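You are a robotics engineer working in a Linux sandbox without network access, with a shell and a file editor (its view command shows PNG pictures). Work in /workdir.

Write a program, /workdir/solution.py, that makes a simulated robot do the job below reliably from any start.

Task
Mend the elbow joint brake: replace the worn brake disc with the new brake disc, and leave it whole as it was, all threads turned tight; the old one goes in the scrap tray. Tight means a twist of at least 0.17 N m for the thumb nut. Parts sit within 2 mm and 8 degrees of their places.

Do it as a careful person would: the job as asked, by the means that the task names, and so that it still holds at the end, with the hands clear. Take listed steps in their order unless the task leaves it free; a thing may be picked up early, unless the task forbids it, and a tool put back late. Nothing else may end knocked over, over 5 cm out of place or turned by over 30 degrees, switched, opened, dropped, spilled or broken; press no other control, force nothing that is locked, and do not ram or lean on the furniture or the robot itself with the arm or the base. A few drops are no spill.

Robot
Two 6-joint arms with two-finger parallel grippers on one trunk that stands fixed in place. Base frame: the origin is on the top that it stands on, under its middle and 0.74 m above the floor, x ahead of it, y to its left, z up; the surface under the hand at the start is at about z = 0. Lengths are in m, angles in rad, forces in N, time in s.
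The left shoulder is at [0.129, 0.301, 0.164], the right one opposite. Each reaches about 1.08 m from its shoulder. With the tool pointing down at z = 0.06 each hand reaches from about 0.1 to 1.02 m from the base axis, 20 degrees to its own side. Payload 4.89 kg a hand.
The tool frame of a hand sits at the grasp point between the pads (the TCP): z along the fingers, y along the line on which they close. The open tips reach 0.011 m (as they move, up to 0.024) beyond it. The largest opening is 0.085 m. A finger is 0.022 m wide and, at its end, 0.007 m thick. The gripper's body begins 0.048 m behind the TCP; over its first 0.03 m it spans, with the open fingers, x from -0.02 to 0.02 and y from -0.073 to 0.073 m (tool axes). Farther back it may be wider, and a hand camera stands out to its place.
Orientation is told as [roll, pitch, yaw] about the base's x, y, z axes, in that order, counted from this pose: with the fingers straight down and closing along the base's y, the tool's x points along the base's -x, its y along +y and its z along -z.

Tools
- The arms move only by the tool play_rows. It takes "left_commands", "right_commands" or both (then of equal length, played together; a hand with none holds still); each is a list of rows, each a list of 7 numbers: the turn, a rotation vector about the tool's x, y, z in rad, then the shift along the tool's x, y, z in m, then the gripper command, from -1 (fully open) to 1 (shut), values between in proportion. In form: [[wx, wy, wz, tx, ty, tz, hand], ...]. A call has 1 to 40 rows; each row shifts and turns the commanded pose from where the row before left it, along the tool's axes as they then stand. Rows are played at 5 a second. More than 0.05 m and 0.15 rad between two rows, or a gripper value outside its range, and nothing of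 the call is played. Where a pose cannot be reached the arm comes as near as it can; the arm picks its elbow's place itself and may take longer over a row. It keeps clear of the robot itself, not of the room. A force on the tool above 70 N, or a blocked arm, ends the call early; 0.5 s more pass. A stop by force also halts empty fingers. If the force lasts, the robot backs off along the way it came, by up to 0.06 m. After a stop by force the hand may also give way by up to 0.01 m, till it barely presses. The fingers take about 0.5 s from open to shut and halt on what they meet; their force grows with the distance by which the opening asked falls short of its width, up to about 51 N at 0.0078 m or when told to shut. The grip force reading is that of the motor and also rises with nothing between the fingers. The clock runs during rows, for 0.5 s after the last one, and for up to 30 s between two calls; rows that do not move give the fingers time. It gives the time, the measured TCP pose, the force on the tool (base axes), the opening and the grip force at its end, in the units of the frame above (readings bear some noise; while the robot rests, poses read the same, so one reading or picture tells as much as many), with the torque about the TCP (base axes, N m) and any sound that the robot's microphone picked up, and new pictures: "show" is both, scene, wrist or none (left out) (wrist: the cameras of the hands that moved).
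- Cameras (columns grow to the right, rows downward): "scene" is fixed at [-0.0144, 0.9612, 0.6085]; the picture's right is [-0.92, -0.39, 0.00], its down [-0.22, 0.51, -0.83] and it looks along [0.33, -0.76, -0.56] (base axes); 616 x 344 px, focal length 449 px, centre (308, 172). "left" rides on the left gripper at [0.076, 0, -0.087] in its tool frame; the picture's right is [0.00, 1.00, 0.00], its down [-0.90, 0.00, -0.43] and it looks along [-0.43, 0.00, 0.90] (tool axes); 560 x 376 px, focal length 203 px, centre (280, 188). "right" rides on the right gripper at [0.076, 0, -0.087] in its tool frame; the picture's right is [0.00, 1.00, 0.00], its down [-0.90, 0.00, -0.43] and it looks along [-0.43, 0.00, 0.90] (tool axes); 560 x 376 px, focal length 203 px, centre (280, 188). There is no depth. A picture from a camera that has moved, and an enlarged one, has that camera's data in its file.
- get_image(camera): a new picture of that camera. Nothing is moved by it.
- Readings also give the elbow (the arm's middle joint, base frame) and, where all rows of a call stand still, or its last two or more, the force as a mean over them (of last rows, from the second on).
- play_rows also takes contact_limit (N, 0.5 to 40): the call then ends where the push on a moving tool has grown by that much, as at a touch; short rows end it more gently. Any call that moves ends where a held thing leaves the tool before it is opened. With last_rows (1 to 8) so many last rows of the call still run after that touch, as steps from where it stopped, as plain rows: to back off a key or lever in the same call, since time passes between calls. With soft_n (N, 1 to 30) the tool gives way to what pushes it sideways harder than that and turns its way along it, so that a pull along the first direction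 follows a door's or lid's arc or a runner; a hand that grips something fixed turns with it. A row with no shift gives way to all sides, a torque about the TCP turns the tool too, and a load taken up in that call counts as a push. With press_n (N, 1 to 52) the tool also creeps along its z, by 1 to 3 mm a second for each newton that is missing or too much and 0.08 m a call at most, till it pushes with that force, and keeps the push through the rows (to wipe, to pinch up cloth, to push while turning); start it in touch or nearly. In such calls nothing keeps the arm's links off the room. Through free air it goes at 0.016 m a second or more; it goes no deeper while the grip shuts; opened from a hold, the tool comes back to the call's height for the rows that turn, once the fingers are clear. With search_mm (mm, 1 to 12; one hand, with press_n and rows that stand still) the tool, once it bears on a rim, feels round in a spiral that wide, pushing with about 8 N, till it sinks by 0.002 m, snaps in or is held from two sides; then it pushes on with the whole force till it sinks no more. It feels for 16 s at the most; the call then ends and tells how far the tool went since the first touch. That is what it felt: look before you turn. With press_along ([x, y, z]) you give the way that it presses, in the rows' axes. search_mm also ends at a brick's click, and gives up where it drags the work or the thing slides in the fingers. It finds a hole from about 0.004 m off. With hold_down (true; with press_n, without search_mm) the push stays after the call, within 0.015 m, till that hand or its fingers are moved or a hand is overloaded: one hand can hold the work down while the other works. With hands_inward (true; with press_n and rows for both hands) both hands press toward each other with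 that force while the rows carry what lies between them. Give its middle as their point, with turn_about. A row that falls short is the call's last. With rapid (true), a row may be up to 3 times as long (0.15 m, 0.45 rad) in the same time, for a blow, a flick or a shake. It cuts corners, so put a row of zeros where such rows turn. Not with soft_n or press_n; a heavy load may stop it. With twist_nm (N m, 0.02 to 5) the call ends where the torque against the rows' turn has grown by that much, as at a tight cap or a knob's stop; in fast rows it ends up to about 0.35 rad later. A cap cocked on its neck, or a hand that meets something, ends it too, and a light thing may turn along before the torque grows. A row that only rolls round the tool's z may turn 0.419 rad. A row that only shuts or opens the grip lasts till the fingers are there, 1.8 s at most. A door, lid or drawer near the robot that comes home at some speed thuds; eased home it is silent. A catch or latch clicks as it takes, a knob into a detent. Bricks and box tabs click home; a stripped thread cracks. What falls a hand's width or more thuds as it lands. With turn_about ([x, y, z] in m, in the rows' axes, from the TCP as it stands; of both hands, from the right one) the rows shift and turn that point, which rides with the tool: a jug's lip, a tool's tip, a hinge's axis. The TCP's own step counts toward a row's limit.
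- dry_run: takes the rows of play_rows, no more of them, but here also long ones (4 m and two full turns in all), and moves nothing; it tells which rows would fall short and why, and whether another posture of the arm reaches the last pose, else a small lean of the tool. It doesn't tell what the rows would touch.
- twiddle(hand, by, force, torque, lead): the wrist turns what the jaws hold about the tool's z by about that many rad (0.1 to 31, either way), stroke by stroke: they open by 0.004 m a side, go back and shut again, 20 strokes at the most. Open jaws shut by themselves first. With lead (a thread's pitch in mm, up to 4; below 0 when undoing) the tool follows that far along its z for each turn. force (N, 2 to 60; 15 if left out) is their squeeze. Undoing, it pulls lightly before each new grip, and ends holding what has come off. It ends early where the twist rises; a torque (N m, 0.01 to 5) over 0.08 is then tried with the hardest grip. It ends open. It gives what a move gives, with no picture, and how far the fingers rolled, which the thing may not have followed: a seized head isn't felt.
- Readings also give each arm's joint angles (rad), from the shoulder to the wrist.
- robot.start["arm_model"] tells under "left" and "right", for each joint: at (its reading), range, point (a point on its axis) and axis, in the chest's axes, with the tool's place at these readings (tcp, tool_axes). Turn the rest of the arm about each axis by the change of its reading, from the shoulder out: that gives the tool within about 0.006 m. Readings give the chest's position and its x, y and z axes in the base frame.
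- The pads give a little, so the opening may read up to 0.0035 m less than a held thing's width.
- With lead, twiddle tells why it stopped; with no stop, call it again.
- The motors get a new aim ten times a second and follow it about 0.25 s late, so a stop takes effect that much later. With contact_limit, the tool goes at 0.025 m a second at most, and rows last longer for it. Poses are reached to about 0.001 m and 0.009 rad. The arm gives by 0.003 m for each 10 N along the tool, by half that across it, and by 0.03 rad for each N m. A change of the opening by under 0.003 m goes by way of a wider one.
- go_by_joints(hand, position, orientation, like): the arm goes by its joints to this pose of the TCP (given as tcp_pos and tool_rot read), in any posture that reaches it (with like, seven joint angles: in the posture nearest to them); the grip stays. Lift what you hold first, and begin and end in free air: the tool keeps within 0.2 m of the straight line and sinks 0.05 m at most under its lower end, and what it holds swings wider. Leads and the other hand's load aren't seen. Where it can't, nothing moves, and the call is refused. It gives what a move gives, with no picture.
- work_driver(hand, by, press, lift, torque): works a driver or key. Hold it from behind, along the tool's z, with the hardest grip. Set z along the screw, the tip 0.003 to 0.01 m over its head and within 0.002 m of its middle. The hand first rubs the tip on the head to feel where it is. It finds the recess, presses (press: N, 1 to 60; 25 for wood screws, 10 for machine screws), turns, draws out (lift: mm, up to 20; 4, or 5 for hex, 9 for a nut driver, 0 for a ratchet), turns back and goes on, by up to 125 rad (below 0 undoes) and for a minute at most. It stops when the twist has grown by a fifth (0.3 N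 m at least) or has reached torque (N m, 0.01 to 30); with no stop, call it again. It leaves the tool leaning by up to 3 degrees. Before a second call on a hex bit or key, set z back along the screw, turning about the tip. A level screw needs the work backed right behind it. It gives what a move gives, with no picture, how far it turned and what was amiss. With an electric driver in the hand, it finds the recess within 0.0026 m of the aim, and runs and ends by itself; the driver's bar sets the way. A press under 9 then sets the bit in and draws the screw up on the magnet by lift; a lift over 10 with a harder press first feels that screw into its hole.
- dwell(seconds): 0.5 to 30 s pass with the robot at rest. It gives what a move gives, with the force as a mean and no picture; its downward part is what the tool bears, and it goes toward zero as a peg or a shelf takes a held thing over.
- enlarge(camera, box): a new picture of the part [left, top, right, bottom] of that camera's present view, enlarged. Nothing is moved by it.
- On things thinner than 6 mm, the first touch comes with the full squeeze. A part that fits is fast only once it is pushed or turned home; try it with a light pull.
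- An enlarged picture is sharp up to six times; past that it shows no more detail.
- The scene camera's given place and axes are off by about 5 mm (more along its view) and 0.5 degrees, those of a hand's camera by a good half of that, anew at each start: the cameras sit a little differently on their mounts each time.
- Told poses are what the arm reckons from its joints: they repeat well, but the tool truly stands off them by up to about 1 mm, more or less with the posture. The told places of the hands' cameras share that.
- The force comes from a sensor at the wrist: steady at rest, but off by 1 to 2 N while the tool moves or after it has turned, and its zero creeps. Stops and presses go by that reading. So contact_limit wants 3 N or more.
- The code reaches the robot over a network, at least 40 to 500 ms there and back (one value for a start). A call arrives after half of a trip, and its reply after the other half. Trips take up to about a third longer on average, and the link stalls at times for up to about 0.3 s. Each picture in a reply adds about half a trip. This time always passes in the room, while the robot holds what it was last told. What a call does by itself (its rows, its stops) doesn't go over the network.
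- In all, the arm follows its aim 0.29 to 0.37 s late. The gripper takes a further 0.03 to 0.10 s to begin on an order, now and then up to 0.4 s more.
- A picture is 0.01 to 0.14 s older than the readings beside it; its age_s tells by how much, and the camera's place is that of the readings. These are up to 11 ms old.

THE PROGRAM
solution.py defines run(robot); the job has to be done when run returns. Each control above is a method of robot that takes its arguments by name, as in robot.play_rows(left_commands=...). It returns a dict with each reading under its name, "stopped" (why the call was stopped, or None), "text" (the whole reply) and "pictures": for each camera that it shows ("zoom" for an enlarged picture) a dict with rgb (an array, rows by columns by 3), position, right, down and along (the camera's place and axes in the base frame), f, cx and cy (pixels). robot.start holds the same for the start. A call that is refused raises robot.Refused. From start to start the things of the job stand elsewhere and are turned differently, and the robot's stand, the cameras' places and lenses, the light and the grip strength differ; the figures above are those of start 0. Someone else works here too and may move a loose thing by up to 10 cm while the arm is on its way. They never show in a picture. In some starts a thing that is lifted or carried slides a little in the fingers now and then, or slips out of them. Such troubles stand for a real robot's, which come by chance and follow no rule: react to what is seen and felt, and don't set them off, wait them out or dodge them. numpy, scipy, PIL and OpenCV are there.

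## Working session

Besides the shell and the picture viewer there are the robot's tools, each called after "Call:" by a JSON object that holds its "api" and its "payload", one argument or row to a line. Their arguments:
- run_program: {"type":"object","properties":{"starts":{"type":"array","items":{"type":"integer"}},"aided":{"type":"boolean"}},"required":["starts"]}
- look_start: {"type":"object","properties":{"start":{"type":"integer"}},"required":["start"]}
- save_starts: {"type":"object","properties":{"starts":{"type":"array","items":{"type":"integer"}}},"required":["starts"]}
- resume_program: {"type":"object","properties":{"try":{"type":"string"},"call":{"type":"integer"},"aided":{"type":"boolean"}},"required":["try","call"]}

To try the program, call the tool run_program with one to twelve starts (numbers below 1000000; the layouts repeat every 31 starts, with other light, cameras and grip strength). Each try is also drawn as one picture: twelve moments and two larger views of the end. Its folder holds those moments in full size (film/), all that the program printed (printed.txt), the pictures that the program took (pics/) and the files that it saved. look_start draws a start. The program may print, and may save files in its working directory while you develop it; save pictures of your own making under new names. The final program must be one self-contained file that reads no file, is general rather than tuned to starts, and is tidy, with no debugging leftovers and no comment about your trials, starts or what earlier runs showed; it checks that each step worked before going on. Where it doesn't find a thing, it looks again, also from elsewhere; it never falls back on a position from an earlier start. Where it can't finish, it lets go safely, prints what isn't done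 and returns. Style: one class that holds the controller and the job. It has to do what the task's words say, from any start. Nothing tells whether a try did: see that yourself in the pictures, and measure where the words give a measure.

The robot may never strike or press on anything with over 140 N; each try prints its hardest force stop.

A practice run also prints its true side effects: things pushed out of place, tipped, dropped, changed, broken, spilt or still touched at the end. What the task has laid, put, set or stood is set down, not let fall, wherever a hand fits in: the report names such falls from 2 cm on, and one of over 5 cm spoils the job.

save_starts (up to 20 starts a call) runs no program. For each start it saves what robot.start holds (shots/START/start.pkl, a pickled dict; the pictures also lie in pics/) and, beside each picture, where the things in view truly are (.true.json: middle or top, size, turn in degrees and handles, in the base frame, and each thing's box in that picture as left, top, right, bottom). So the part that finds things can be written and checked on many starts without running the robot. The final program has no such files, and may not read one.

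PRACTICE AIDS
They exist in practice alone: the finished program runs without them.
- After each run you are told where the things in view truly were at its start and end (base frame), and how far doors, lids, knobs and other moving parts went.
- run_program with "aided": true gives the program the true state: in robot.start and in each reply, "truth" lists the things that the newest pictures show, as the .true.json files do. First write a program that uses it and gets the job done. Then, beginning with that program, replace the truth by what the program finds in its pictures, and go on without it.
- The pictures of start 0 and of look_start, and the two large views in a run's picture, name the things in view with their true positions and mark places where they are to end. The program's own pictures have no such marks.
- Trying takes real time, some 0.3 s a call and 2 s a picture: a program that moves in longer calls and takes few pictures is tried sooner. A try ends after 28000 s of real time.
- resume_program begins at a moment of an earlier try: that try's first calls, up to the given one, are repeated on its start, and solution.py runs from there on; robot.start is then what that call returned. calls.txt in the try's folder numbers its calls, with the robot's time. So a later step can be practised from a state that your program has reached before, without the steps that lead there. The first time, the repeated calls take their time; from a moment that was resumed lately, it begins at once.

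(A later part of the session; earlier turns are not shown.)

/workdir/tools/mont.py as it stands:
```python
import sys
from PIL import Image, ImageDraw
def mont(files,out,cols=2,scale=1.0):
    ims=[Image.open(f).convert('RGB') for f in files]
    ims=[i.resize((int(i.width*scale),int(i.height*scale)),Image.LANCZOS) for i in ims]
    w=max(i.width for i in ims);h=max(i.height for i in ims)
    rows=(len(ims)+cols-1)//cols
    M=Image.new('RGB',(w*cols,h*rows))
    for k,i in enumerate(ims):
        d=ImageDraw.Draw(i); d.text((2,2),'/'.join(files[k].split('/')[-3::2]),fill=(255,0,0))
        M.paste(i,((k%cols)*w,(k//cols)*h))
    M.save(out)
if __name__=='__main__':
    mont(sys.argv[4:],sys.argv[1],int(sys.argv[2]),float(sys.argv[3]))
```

```bash
cd /workdir && OMP_NUM_THREADS=1 python tools/tv2.py v/true.pkl 42 43 44 45 46 47 48 50 51 52 71 87 88 115 116 132 133 135 136 137 6 17 24 25
```

```text
42 cover  t180 got 180 e=[0, 0, -1] col 0.43 share 0.21 tone 0.70 22s 
43 cover  t180 got 180 e=[0, 0, -1] col 0.55 share 0.20 tone 0.85 23s 
44 cover  t 90 got  88 e=[18, -3, 0] col 0.78 share 0.07 tone 0.74 22s BAD
45 cover  t 90 got  87 e=[19, -3, 0] col 0.77 share 0.06 tone 0.74 23s BAD
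46 cover  t 90 got  91 e=[-1, 0, 0] col 0.80 share 0.05 tone 0.95 23s 
47 cover  t 90 got  90 e=[-1, 0, -1] col 0.79 share 0.06 tone 0.95 23s 
48 mb nut t 90 got  17 e=[18, -6, -59] col 0.51 share 0.07 tone 0.67 27s BAD
50 cover  t180 got 180 e=[1, 0, -1] col 0.53 share 0.22 tone 0.69 24s 
51 cover  t 90 got  90 e=[-1, -1, 0] col 0.64 share 0.04 tone 0.85 23s 
52 cover  t 90 got  86 e=[9, 18, 1] col 0.69 share 0.07 tone 0.93 22s BAD
71 cover  t 90 got  89 e=[1, -1, 0] col 0.60 share 0.13 tone 0.85 23s 
87 cover  t180 got 180 e=[0, 1, -1] col 0.54 share 0.20 tone 0.75 23s 
88 cover  t180 got 180 e=[0, 1, -1] col 0.66 share 0.23 tone 0.67 23s 
115 cover  t180 got 180 e=[1, 0, -1] col 0.25 share 0.23 tone 0.30 22s 
116 cover  t 90 got  89 e=[0, 0, 0] col 0.89 share 0.10 tone 0.96 23s 
132 cover  t180 got 180 e=[-1, 0, -2] col 0.45 share 0.16 tone 0.74 23s 
133 cover  t 90 got  90 e=[0, 0, -1] col 0.76 share 0.12 tone 0.94 22s 
135 cover  t180 got 180 e=[0, 1, -1] col 0.57 share 0.24 tone 0.66 24s 
136 cover  t180 got 180 e=[0, 1, -1] col 0.45 share 0.22 tone 0.69 23s 
137 cover  t 90 got  84 e=[0, 1, 1] col 0.85 share 0.05 tone 0.95 23s BAD
 6 mb nut t 90 got  89 e=[0, -1, 0] col 0.94 share 0.23 tone 0.98 24s 
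17 mb nut t 90 got  90 e=[1, 0, -1] col 0.95 share 0.11 tone 0.99 26s 
24 mb nut t 90 got  90 e=[0, -1, 0] col 0.66 share 0.22 tone 0.93 26s 
25 mb nut t 90 got  91 e=[1, 1, -2] col 0.91 share 0.20 tone 0.99 27s 
```

```bash
cd /workdir && python tools/mont.py v/m.png 1 1.0 v/case47.png v/case116.png v/case133.png
```

```text
(no output)
```

View /workdir/v/m.png

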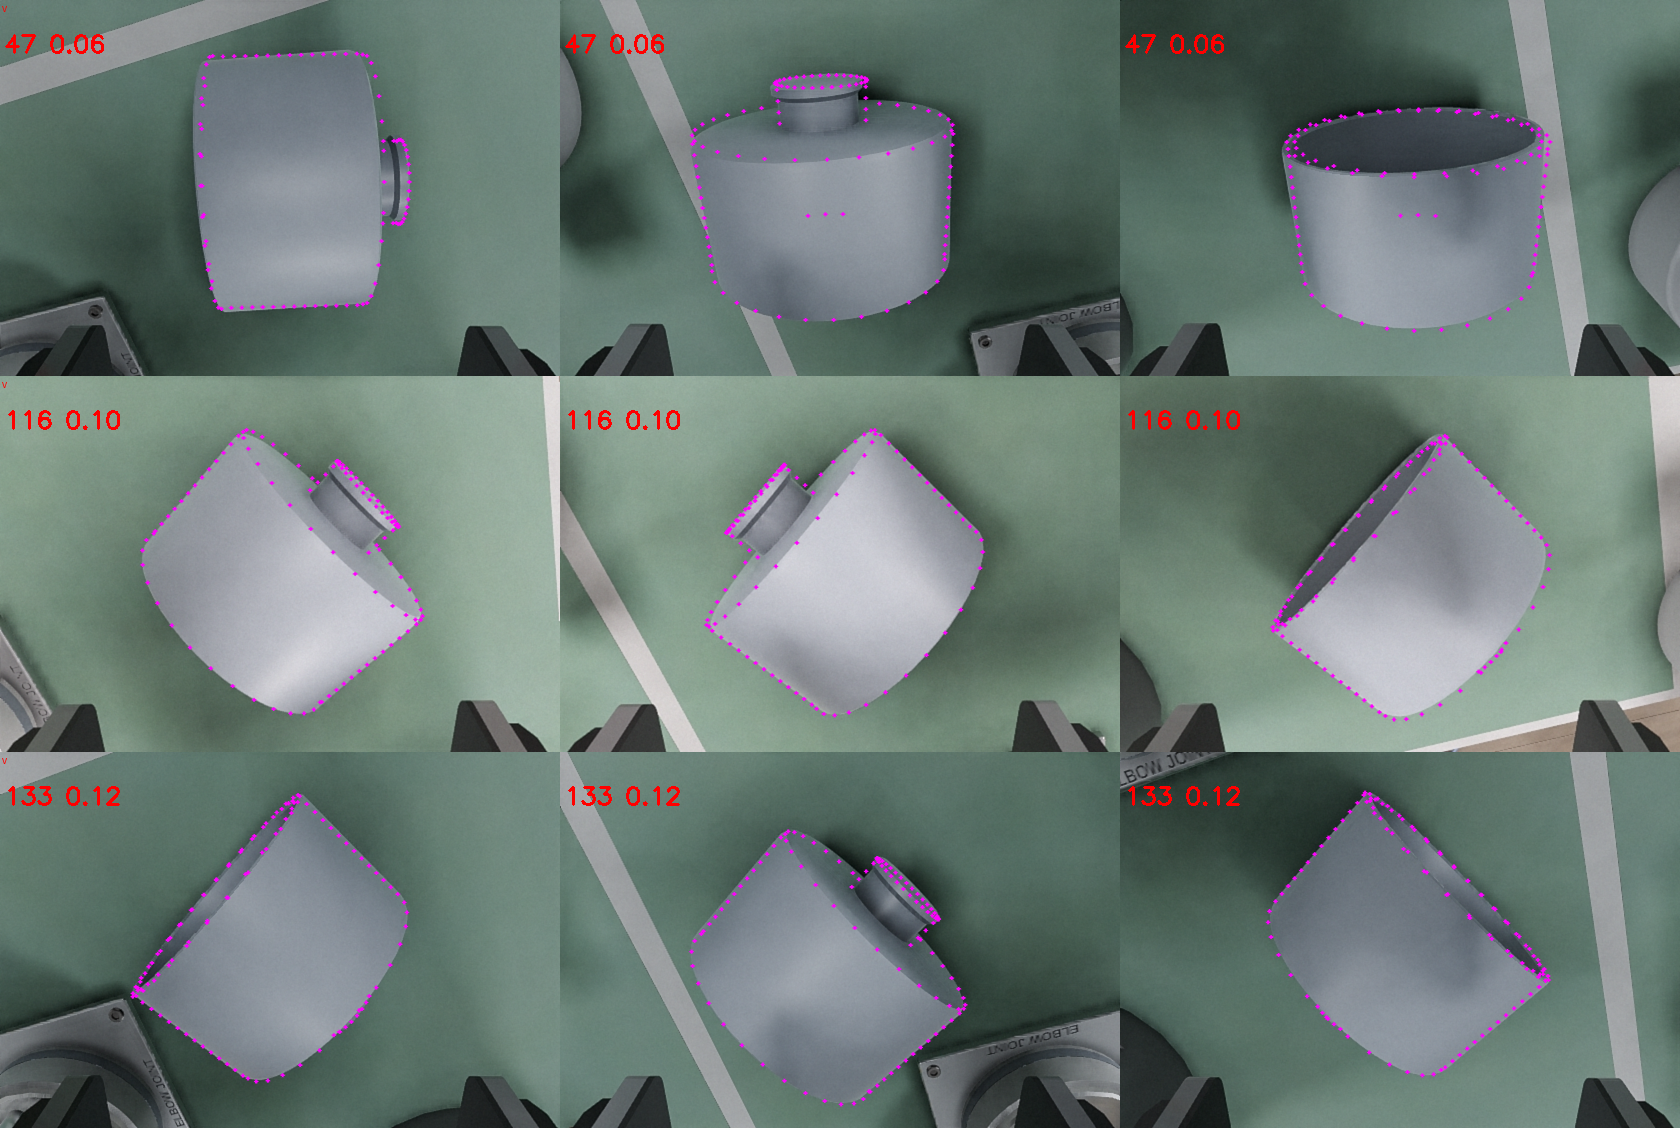

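```bash
cd /workdir && wc -l src/main.py && sed -n 1,420p src/main.py
```

```text
1328 src/main.py
"""Mend the elbow joint brake: swap the worn disc for the new one and close the joint again.

A pose is six numbers in the base frame: x, y, z, the lean as a rotation vector about x and y,
and the yaw. A part's pose is that of the middle of its foot. A hand's pose is that of its TCP,
without lean when the fingers point straight down; they close along its y, and its camera is on
its -x side. The right hand looks and works; the left one carries what is beyond its reach.
Lengths are in m, angles in rad.
"""
from itertools import product
from types import SimpleNamespace

import cv2
import numpy as np
from scipy.optimize import least_squares
from scipy.spatial.transform import Rotation


class BrakeRepair:
    """The controller of the two arms, their eyes, and the steps of the job."""

    class Mishap(Exception):
        """A step went wrong; it may be tried again."""

    X, Y, Z, LEAN_X, LEAN_Y, YAW = np.eye(6)
    TOOL_SIGNS = np.array([-1.0, 1.0, -1.0])    # hand axes to tool axes
    CAMERA_PLACE = np.array([-0.076, 0, 0.087])  # in hand axes
    ROUND, SQUARE = 2, np.inf                   # shapes, as the norm that gives the radius
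    HAND_SPHERES = ((0, 0.053, 0.035, 0.022), (0, -0.053, 0.035, 0.022), (-0.072, 0, 0.1, 0.026),
                    (0, 0, 0.1, 0.055), (0, 0, 0.19, 0.055))    # behind the fingers: middle, radius
    ARM_LENGTH = 0.817                          # upper arm and forearm
    WRIST_OFFSET = 0.133                        # of the tool from the plane of its arm
    ROLL_RANGE = 2.9                            # of the wrist, to either side
    LEAN_RANGE = (-0.85, 1.18)                  # near the bench: camera down, camera up
    REACH = (0.21, 0.87)                        # from an arm's base, with the tool upright
    WIDE_OPEN = 0.085
    APPROACH = 0.035                            # the last of the way to a part, along the fingers
    FINGER_EDGE = 0.011                         # beside the TCP
    BRAKE_HEIGHT = 0.098                        # of the joint without its cover
    STUD_RADIUS = 0.036                         # from the joint's axis
    THREAD_PITCH, THREAD_LENGTH = 0.001, 0.006
    TIGHT = 0.17                                # N m
    FROM_EDGE = 0.2                             # parts are best set down so far in on the bench
    CELL, LAYER, TALLEST = 0.005, 0.02, 0.3     # of the map of the bench
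    BENCH = (np.arange(-0.05, 0.75, CELL), np.arange(-0.3, 0.8, CELL))
    VIEWPOINTS = np.array([(0.30, 0.02, 0.32, 0, 0, 1.57), (0.38, 0.18, 0.30, 0, 0, 3.14),
                           (0.27, 0.31, 0.27, 0, 0, 1.57), (0.17, 0.25, 0.32, 0, 0, 0.0),
                           (0.20, 0.30, 0.28, 0, 0, -1.2)])
    MORE_VIEWPOINTS = np.array([(0.42, 0.10, 0.36, 0, 0, 0.6), (0.24, 0.12, 0.36, 0, 0, 2.8),
                                (0.36, 0.26, 0.30, 0, 0, 2.2)])

    def __init__(self, robot):
        self.robot = robot
        self.readings = dict(robot.start)
        self.arms = {}
        for self.hand in ('right', 'left'):
            self.arms[self.hand] = self.describe_arm()
        self.camera_error = np.zeros(6)
        self.mat_colour = None
        self.held = None
        self.map = None
        self.joint = None
        self.mishap_poses = []
        self.describe_parts()

    # ---------------------------------------------------------------- what things look like

    def describe_arm(self):
        """Where the present arm stands, and how its camera sits on the hand."""
        start = self.robot.start
        picture, tool = start['pictures'][self.hand], self.told_tool()
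        return SimpleNamespace(
            base=np.add(start['chest position'], start['arm_model'][self.hand]['point'][0]),
            side=1 if self.hand == 'left' else -1, aim=tool, opening=self.WIDE_OPEN,
            picture=picture, offsets=[self.tool_in(picture) - tool],
            camera={axis: self.frame(tool).inv().apply(picture[axis])
                    for axis in ('right', 'down', 'along')})

    def describe_parts(self):
        """Sizes, looks and grips of the parts.

        solids: tubes as shape, shift to both sides along x, inner and outer radius, bottom, top.
        looks: for each way of lying, rings of colour as tone, inner and outer radius, height.
        edges: those seen from above. rims: the round edges, from whichever side.
        pinches: lines on which the pads can hold, as middle, length, the part's width there, and
        the opening for it; the fingers close along the middle's y, and the line runs along its z.
        grip: the TCP's height when the part is held upright. topples_from: the tilt beyond which it
        is better laid on its side than let go.
        """
        def part(name, solids=(), pinches=((0,) * 4,), **features):
            hull = [self.circle(outer, height, 16, x)[0] for _, shift, _, outer, *heights in solids
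                    for height in heights for x in {shift, -shift}]
            return SimpleNamespace(**{
                'name': name, 'pose': None, 'mounted': True, 'lost': False, 'fell': False, 'period': 0,
                'topples_from': np.pi,
                'solids': solids, 'hull': np.reshape(hull, (-1, 3)),
                'pinches': pinches, 'width': pinches[0][2], 'opening': pinches[0][3], **features})

        def rims(*circles):
            return np.hstack([self.circle(radius, height, 32) for radius, height in circles])

        def nut(name, side):
            return part(name, side=side, seat=0.0823, height=0.0145, radius=0.0115, grip=0.027,
                        pinches=((0.009 * self.Z, 0.011, 0.0228, 0.038),
                                 (0.007 * self.Z + np.pi / 2 * self.LEAN_X, 0.01, 0.015, 0.028)),
                        solids=((self.ROUND, 0, 0, 0.0109, 0.0037, 0.0145),
                                (self.ROUND, 0, 0, 0.0066, 0, 0.0145)),
                        looks=[(('brass', 0.004, 0.010, 0.0145), ('cool', 0.018, 0.024, 0.007))],
                        edges=np.hstack([self.circle(0.011, 0.0145, 48),
                                         self.circle(0.00413, 0.0145, 24)]),
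                        rims=rims((0.0111, 0.0145), (0.011, 0.0037), (0.0066, 0), (0.004, 0.0148),
                                  (0.0033, 0)))

        def disc(name, tone, around, mounted):
            return part(name, mounted=mounted, seat=0.0497, height=0.016, radius=0.028, grip=0.034,
                        period=np.pi / 3,
                        pinches=((0.0116 * self.Z, 0.009, 0.0281, 0.046),
                                 (0.0036 * self.Z, 0.007, 0.056, 0.072)),
                        solids=((self.ROUND, 0, 0, 0.0279, 0, 0.0072), (self.ROUND, 0, 0, 0.0138, 0, 0.016)),
                        looks=[((tone, 0.017, 0.026, 0.007), ('cool', 0, 0.012, 0.016),
                                (around, 0.032, 0.040, 0.004))],
                        edges=np.hstack([self.circle(0.0279, 0.0072, 48),
                                         self.circle(0.0138, 0.016, 24),
                                         self.hexagon(0.01845, 0.016), self.hexagon(0.0164, 0.015)]),
                        rims=rims((0.0279, 0.0072), (0.0279, 0), (0.0138, 0.016), (0.0137, 0)))

        self.cover = part('cover', seat=0.044, height=0.078, radius=0.0525, grip=0.087, topples_from=0.6,
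                          pinches=((0.075 * self.Z, 0.004, 0.0355, 0.06),
                                   (0.051 * self.Y + 0.01 * self.Z, 0.016, 0.0045, 0.024)),
                          solids=((self.ROUND, 0, 0.0493, 0.052, 0, 0.0596),
                                  (self.ROUND, 0, 0, 0.0514, 0.0566, 0.0596),
                                  (self.ROUND, 0, 0, 0.0175, 0.0566, 0.0766)),
                          looks=[(('grey', 0, 0.046, 0.06), ('mat', 0.058, 0.068, 0.06))],
                          edges=np.hstack([self.circle(0.0514, 0.0596, 96),
                                           self.circle(0.018, 0.0766, 24)]),
                          rims=rims((0.0517, 0.0596), (0.0524, 0), (0.018, 0.0766), (0.0493, 0),
                                    (0.0492, 0.0566)))
        coil = np.hstack([self.circle(0.02505, 0.0238, 48), self.circle(0.01786, 0.0238, 36)])
        ears = np.hstack([self.circle(0.0038, 0.0232, 16, self.STUD_RADIUS),
                          self.line((0.032, 0.009), (0.042, 0.009), 0.0232),
                          self.line((0.032, -0.009), (0.042, -0.009), 0.0232),
                          self.line((0.046, -0.005), (0.046, 0.005), 0.0232)])
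        self.magnet = part('magnet', seat=0.0582, height=0.024, radius=0.047, grip=0.027, period=np.pi,
                           pinches=((0.012 * self.Z, 0.018, 0.0576, 0.078),),
                           solids=((self.ROUND, 0, 0.015, 0.029, 0, 0.0238),
                                   (self.SQUARE, 0.037, 0, 0.009, 0.016, 0.0232)),
                           looks=[(('warm', 0.019, 0.024, 0.024), ('cool', 0, 0.015, 0.024),
                                   ('cool', 0.027, 0.032, 0.024)),
                                  (('dark', 0, 0.018, 0.024), ('light', 0.05, 0.06, 0.024))],
                           edges=np.hstack([coil, ears, ears * (-1, -1, 1)]),
                           rims=rims((0.02505, 0.0238), (0.01786, 0.0238), (0.029, 0.0234),
                                     (0.029, 0.0005), (0.015, 0.0005)))
        self.nuts = (nut('first thumb nut', 1), nut('second thumb nut', -1))
        self.worn_disc = disc('worn disc', 'dark', 'light', True)
        self.new_disc = disc('new disc', 'warm', 'cool', False)
        rim = np.hstack([self.line((-0.045, 0.05), (0.045, 0.05), 0.022, 16),
                         self.line((0.055, -0.04), (0.055, 0.04), 0.022, 16)])
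        self.tray = part('scrap tray', mounted=False, height=0.022, floor=0.004, radius=0.07, period=np.pi,
                         solids=((self.SQUARE, 0.005, 0.044, 0.05, 0, 0.022),
                                 (self.SQUARE, 0.005, 0, 0.05, 0, 0.004)),
                         looks=[(('red', 0, 0.05, 0.012), ('cool', 0.08, 0.09, 0.012))],
                         edges=np.hstack([rim, rim * (-1, -1, 1)]))
        self.housing = part('housing', seat=0, solids=(
            (self.SQUARE, 0, 0, 0.065, 0, 0.006), (self.ROUND, 0, 0, 0.0525, 0, 0.0497),
            (self.ROUND, 0, 0, 0.009, 0, 0.0645), (self.ROUND, self.STUD_RADIUS, 0, 0.004, 0, 0.091)))
        self.shaft = part('shaft', radius=0.02, height=0.065, period=np.pi / 3,
                          edges=np.hstack([self.hexagon(0.013, 0.0645), self.hexagon(0.016, 0.0626)]))
        on_stud = self.nuts[0].edges + (self.STUD_RADIUS, 0, self.nuts[0].seat)
        self.brake = part('brake', radius=0.055, height=0.09, period=np.pi,
                          edges=np.hstack([coil + (0, 0, self.magnet.seat), on_stud,
                                           on_stud * (-1, -1, 1)]))
        self.parts = (self.cover, *self.nuts, self.magnet, self.worn_disc, self.new_disc)

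    @staticmethod
    def circle(radius, height, count, x=0.0):
        """Edges are points, each paired with one a little farther along."""
        angles = np.linspace(0, 2 * np.pi, count, endpoint=False) + [[0], [0.01]]
        return np.stack([x + radius * np.cos(angles), radius * np.sin(angles),
                         np.full_like(angles, height)], axis=-1)

    @staticmethod
    def line(start, end, height, count=6):
        points = np.linspace((*start, height), (*end, height), count)
        return np.stack([points, points + 0.01 * (points[1] - points[0])])

    @classmethod
    def hexagon(cls, across_flats, height):
        flat = cls.line((across_flats / 2, -0.22 * across_flats),
                        (across_flats / 2, 0.22 * across_flats), height)
        return np.hstack([flat @ Rotation.from_euler('z', k * np.pi / 3).as_matrix()
                          for k in range(6)])

    # ---------------------------------------------------------------- geometry

    @staticmethod
    def wrap(angle, period=2 * np.pi):
        return (angle + period / 2) % period - period / 2

    @staticmethod
    def grid(*axes):
        """Every combination of the axes' values, as one column for each axis."""
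        return [values.reshape(-1, 1) for values in np.meshgrid(*axes)]

    @staticmethod
    def frame(pose):
        return (Rotation.from_rotvec(pose[..., 3:] * (1, 1, 0))
                * Rotation.from_rotvec(pose[..., 3:] * (0, 0, 1)))

    @staticmethod
    def pose_of(position, frame):
        _, _, z, w = np.moveaxis(frame.as_quat(), -1, 0)
        yaw = np.multiply.outer(2 * np.arctan2(z * np.copysign(1, w), abs(w)), (0, 0, 1))
        lean = (frame * Rotation.from_rotvec(-yaw)).as_rotvec() * (1, 1, 0)
        return np.concatenate(np.broadcast_arrays(position, lean + yaw), axis=-1)

    def compose(self, outer, *inners):
        for inner in inners:
            frame = self.frame(outer)
            outer = self.pose_of(outer[..., :3] + frame.apply(inner[..., :3]), frame * self.frame(inner))
        return outer

    def invert(self, pose):
        frame = self.frame(pose).inv()
        return self.pose_of(-frame.apply(pose[..., :3]), frame)

    def placed(self, points, poses):
        """The points of a thing at each of the poses."""
        return (np.einsum('nij,...mj->...nmi', self.frame(poses).as_matrix(), points)
                + poses[:, None, :3])

    def eyes(self, poses):
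        """The camera's place at each of the hand poses."""
        return self.placed(self.CAMERA_PLACE[None], poses)[:, 0]

    def at_height(self, pose, height):
        return pose * (1 - self.Z) + height * self.Z

    def standing(self, pose, height):
        return self.at_height(pose * (self.X + self.Y + self.YAW), height)

    @staticmethod
    def apart(one, other):
        return np.linalg.norm(one[..., :2] - other[..., :2], axis=-1)

    @staticmethod
    def tilt(pose):
        return np.linalg.norm(pose[..., 3:5], axis=-1)

    def heights(self, points, pose):
        """The heights of the points of a thing at a pose."""
        return self.placed(points, pose[None])[0, :, 2]

    def outside(self, part, pose, points):
        """How far the points lie outside a part at a pose; below zero within it."""
        points = (points - pose[:3]) @ self.frame(pose).as_matrix()
        distances = []
        for shape, shift, inner, outer, bottom, top in part.solids:
            radius = np.linalg.norm(abs(points[..., :2]) - (shift, 0), shape, axis=-1)
            beside = np.maximum(radius - outer, inner - radius if inner else -1)
            above = np.maximum(points[..., 2] - top, bottom - points[..., 2])
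            distances.append(np.where(np.minimum(beside, above) > 0, np.hypot(beside, above),
                                      np.maximum(beside, above)))
        return np.min(distances, axis=0)

    def polar(self, pose):
        """Distance and bearing from the arm's base, and the yaw at mid-range of the wrist."""
        x, y = np.moveaxis(pose[..., :2] - self.arm.base[:2], -1, 0)
        distance, bearing = np.hypot(x, y), np.arctan2(y, x)
        offset = np.arcsin(np.minimum(self.WRIST_OFFSET / np.maximum(distance, 1e-6), 1))
        return distance, bearing, bearing + self.arm.side * offset

    def roll(self, pose):
        return self.wrap(pose[..., 5] - self.polar(pose)[2])

    def rolled(self, pose, roll, height):
        """The upright hand pose over a place, with the wrist so far from mid-range."""
        return np.array([*pose[:2], height, 0, 0, self.polar(pose)[2] + roll])

    def around_base(self, distance, bearing, height):
        place = self.arm.base[:2] + distance * np.array([np.cos(bearing), np.sin(bearing)])
        return self.rolled(place, 0, height)

    def in_reach(self, pose, hand, margin=0.0):
        distance = self.apart(pose, self.arms[hand].base)
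        return (self.REACH[0] + margin <= distance) & (distance <= self.REACH[1] - margin)

    def finger_tip(self, opening):
        """How far the fingers reach beyond the TCP."""
        return 0.0237 - 0.013 * (opening / self.WIDE_OPEN) ** 2.7

    def spheres(self, poses, part):
        """Middles and radii of spheres that fill the hand at each pose, open and shut for a part."""
        openings = (part.width, part.opening) if part else (self.WIDE_OPEN,)
        x, side, opening, up = self.grid((-0.0075, 0, 0.0075), (-1, 1), openings, (0.0035, 0.011, 0.022))
        fingers = np.hstack([x, side * (opening / 2 + 0.0035), up - self.finger_tip(openings[0]),
                             np.full_like(x, 0.0035)])
        spheres = np.vstack([fingers, self.HAND_SPHERES])
        return self.placed(spheres[:, :3], poses), spheres[:, 3]

    def arm_points(self, poses):
        """At each hand pose: the wrist's three joints and two points of the forearm; the stretch."""
        up = self.frame(poses).apply((0, 0, 1))
        last = poses[:, :3] + 0.242 * up
        across = self.frame(np.outer(self.polar(last)[2], self.YAW)).apply((0, 1, 0))
        back = np.cross(up, across)
        middle = last + 0.1 * back / np.linalg.norm(back, axis=1, keepdims=True)
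        first = middle + self.arm.side * self.WRIST_OFFSET * across
        stretch = np.linalg.norm(self.arm.base - first, axis=1, keepdims=True) / self.ARM_LENGTH
        bend = Rotation.from_rotvec(np.arccos(np.minimum(stretch, 1)) * across)
        step = bend.apply(self.arm.base - first) / stretch / 8
        return np.stack([last, middle, first, first + step, first + 2 * step], axis=1), stretch[:, 0]

    # ---------------------------------------------------------------- controller

    @property
    def arm(self):
        return self.arms[self.hand]

    def reading(self, name):
        return np.array(self.readings[f'{self.hand}_{name}'])

    def told_tool(self):
        return self.pose_of(self.reading('tcp_pos'),
                            Rotation.from_euler('xyz', self.reading('tool_rot')))

    def tool_in(self, picture):
        """The hand's pose as the place of its camera tells it."""
        tool = self.told_tool()
        return np.r_[picture['position'] - self.frame(tool).apply(self.CAMERA_PLACE), tool[3:]]

    def tool(self):
        """The hand's pose, set right by its mean offset from where the pictures have it."""
        return self.told_tool() + np.mean(self.arm.offsets, axis=0)

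    def call(self, control, **arguments):
        reply = getattr(self.robot, control)(**arguments)
        self.readings.update(reply)
        return reply

    def commands(self, steps):
        """Rows for steps, each a pose as seen from the one before."""
        steps = np.array(steps)
        rows = np.c_[self.frame(steps).as_rotvec() * self.TOOL_SIGNS, steps[:, :3] * self.TOOL_SIGNS,
                     np.full(len(steps), 1 - 2 * self.arm.opening / self.WIDE_OPEN)]
        return {f'{self.hand}_commands': rows.tolist()}

    def play(self, steps, **options):
        """Make the steps; tell whether the touch given in the options ended them."""
        for first in range(0, len(steps), 40):
            batch = steps[first:first + 40]
            reply = self.call('play_rows', **self.commands(batch), **options)
            stop = reply['stopped'] or ('out of reach' if 'out of reach' in reply['text'] else '')
            self.arm.aim = self.tool() if stop else self.compose(self.arm.aim, *batch)
            if self.held and ('left the tool' in stop or self.reading('grip_width') < 0.6 * self.held.width):
                part, self.held = self.held, None
                part.pose, part.fell = self.compose(self.tool(), part.in_hand), True
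                raise self.Mishap(f'the {part.name} slipped out of the fingers')
            if stop and 'contact_limit' in options:
                return True
            if stop:
                raise self.Mishap(f'the {self.hand} arm fell short of its pose: {stop}')
        return False

    def arc(self, start, goal, count):
        """Evenly spaced poses from the start to the goal, in an arc round the arm's base."""
        poses = np.linspace(*[(*self.polar(pose)[:2], *pose[2:5], self.roll(pose)) for pose in (start, goal)],
                            count + 1)
        poses[:, :2] = self.arm.base[:2] + poses[:, :1] * np.c_[np.cos(poses[:, 1]), np.sin(poses[:, 1])]
        poses[:, 5] += self.polar(poses)[2]
        return poses

    def path(self, waypoints, pace=0.045, turn=0.145):
        """Steps through the waypoints, none longer than the pace."""
        path = []
        for start, goal in zip([self.arm.aim, *waypoints], waypoints):
            for count in range(1, 200):
                poses = self.arc(start, goal, count)
                steps = self.compose(self.invert(poses[:-1]), poses[1:])
                if (self.frame(steps).magnitude().max() <= turn
                        and np.linalg.norm(steps[:, :3], axis=1).max() <= pace):
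                    break
            path += list(steps)
        return path

    def safe_height(self):
        """The least height at which the hand and its load pass over everything on the bench."""
        tops = [self.heights(part.hull, part.pose).max() for part in self.parts
                if part.pose is not None and part is not self.held]
        hanging = self.held.grip + 0.007 if self.held else self.finger_tip(0) + 0.012
        return max(self.BRAKE_HEIGHT, *tops, 0) + hanging

    def route(self, goal):
        """Waypoints from here to over the goal; a part that is being righted is kept low."""
        safe = self.safe_height()
        low = max(self.arm.aim[2], goal[2]) if self.held and self.held.lost else safe
        routes = [[self.at_height(pose, max(pose[2], height)) for pose in (self.arm.aim, goal)]
                  for height in (*np.arange(low, safe, 0.015), *safe + np.arange(4) * 0.06)]
        return next((route for route in routes if self.is_clear(self.arc(*route, 30))), routes[-4])

    def travel(self, goal, opening=None):
        """Go to the goal over the things on the bench, feeling the way down among them."""
        up, over = self.route(goal)
        pace = 0.025 if self.held else 0.045
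        if up[2] > self.arm.aim[2]:
            self.play(self.path([up], pace))
        self.play(self.path([over], pace))
        if opening and opening != self.arm.opening:
            self.set_fingers(opening)
        if goal[2] < over[2] and self.feel_way(goal, 8):
            raise self.Mishap(f'the {self.hand} hand met something on its way down')

    def feel_way(self, goal, force):
        """Go slowly to the goal; tell whether a touch of this force came first."""
        return self.play(self.path([goal], 0.004), contact_limit=force)

    def can_reach(self, goal, *onward):
        """Whether the arm can travel to the goal, and go on from there to further poses."""
        steps = self.path([*self.route(goal), goal, *onward], 0.06, 0.3)
        return 'fall short' not in self.robot.dry_run(**self.commands(steps[:40]))['text']

    def settle(self, goal):
```

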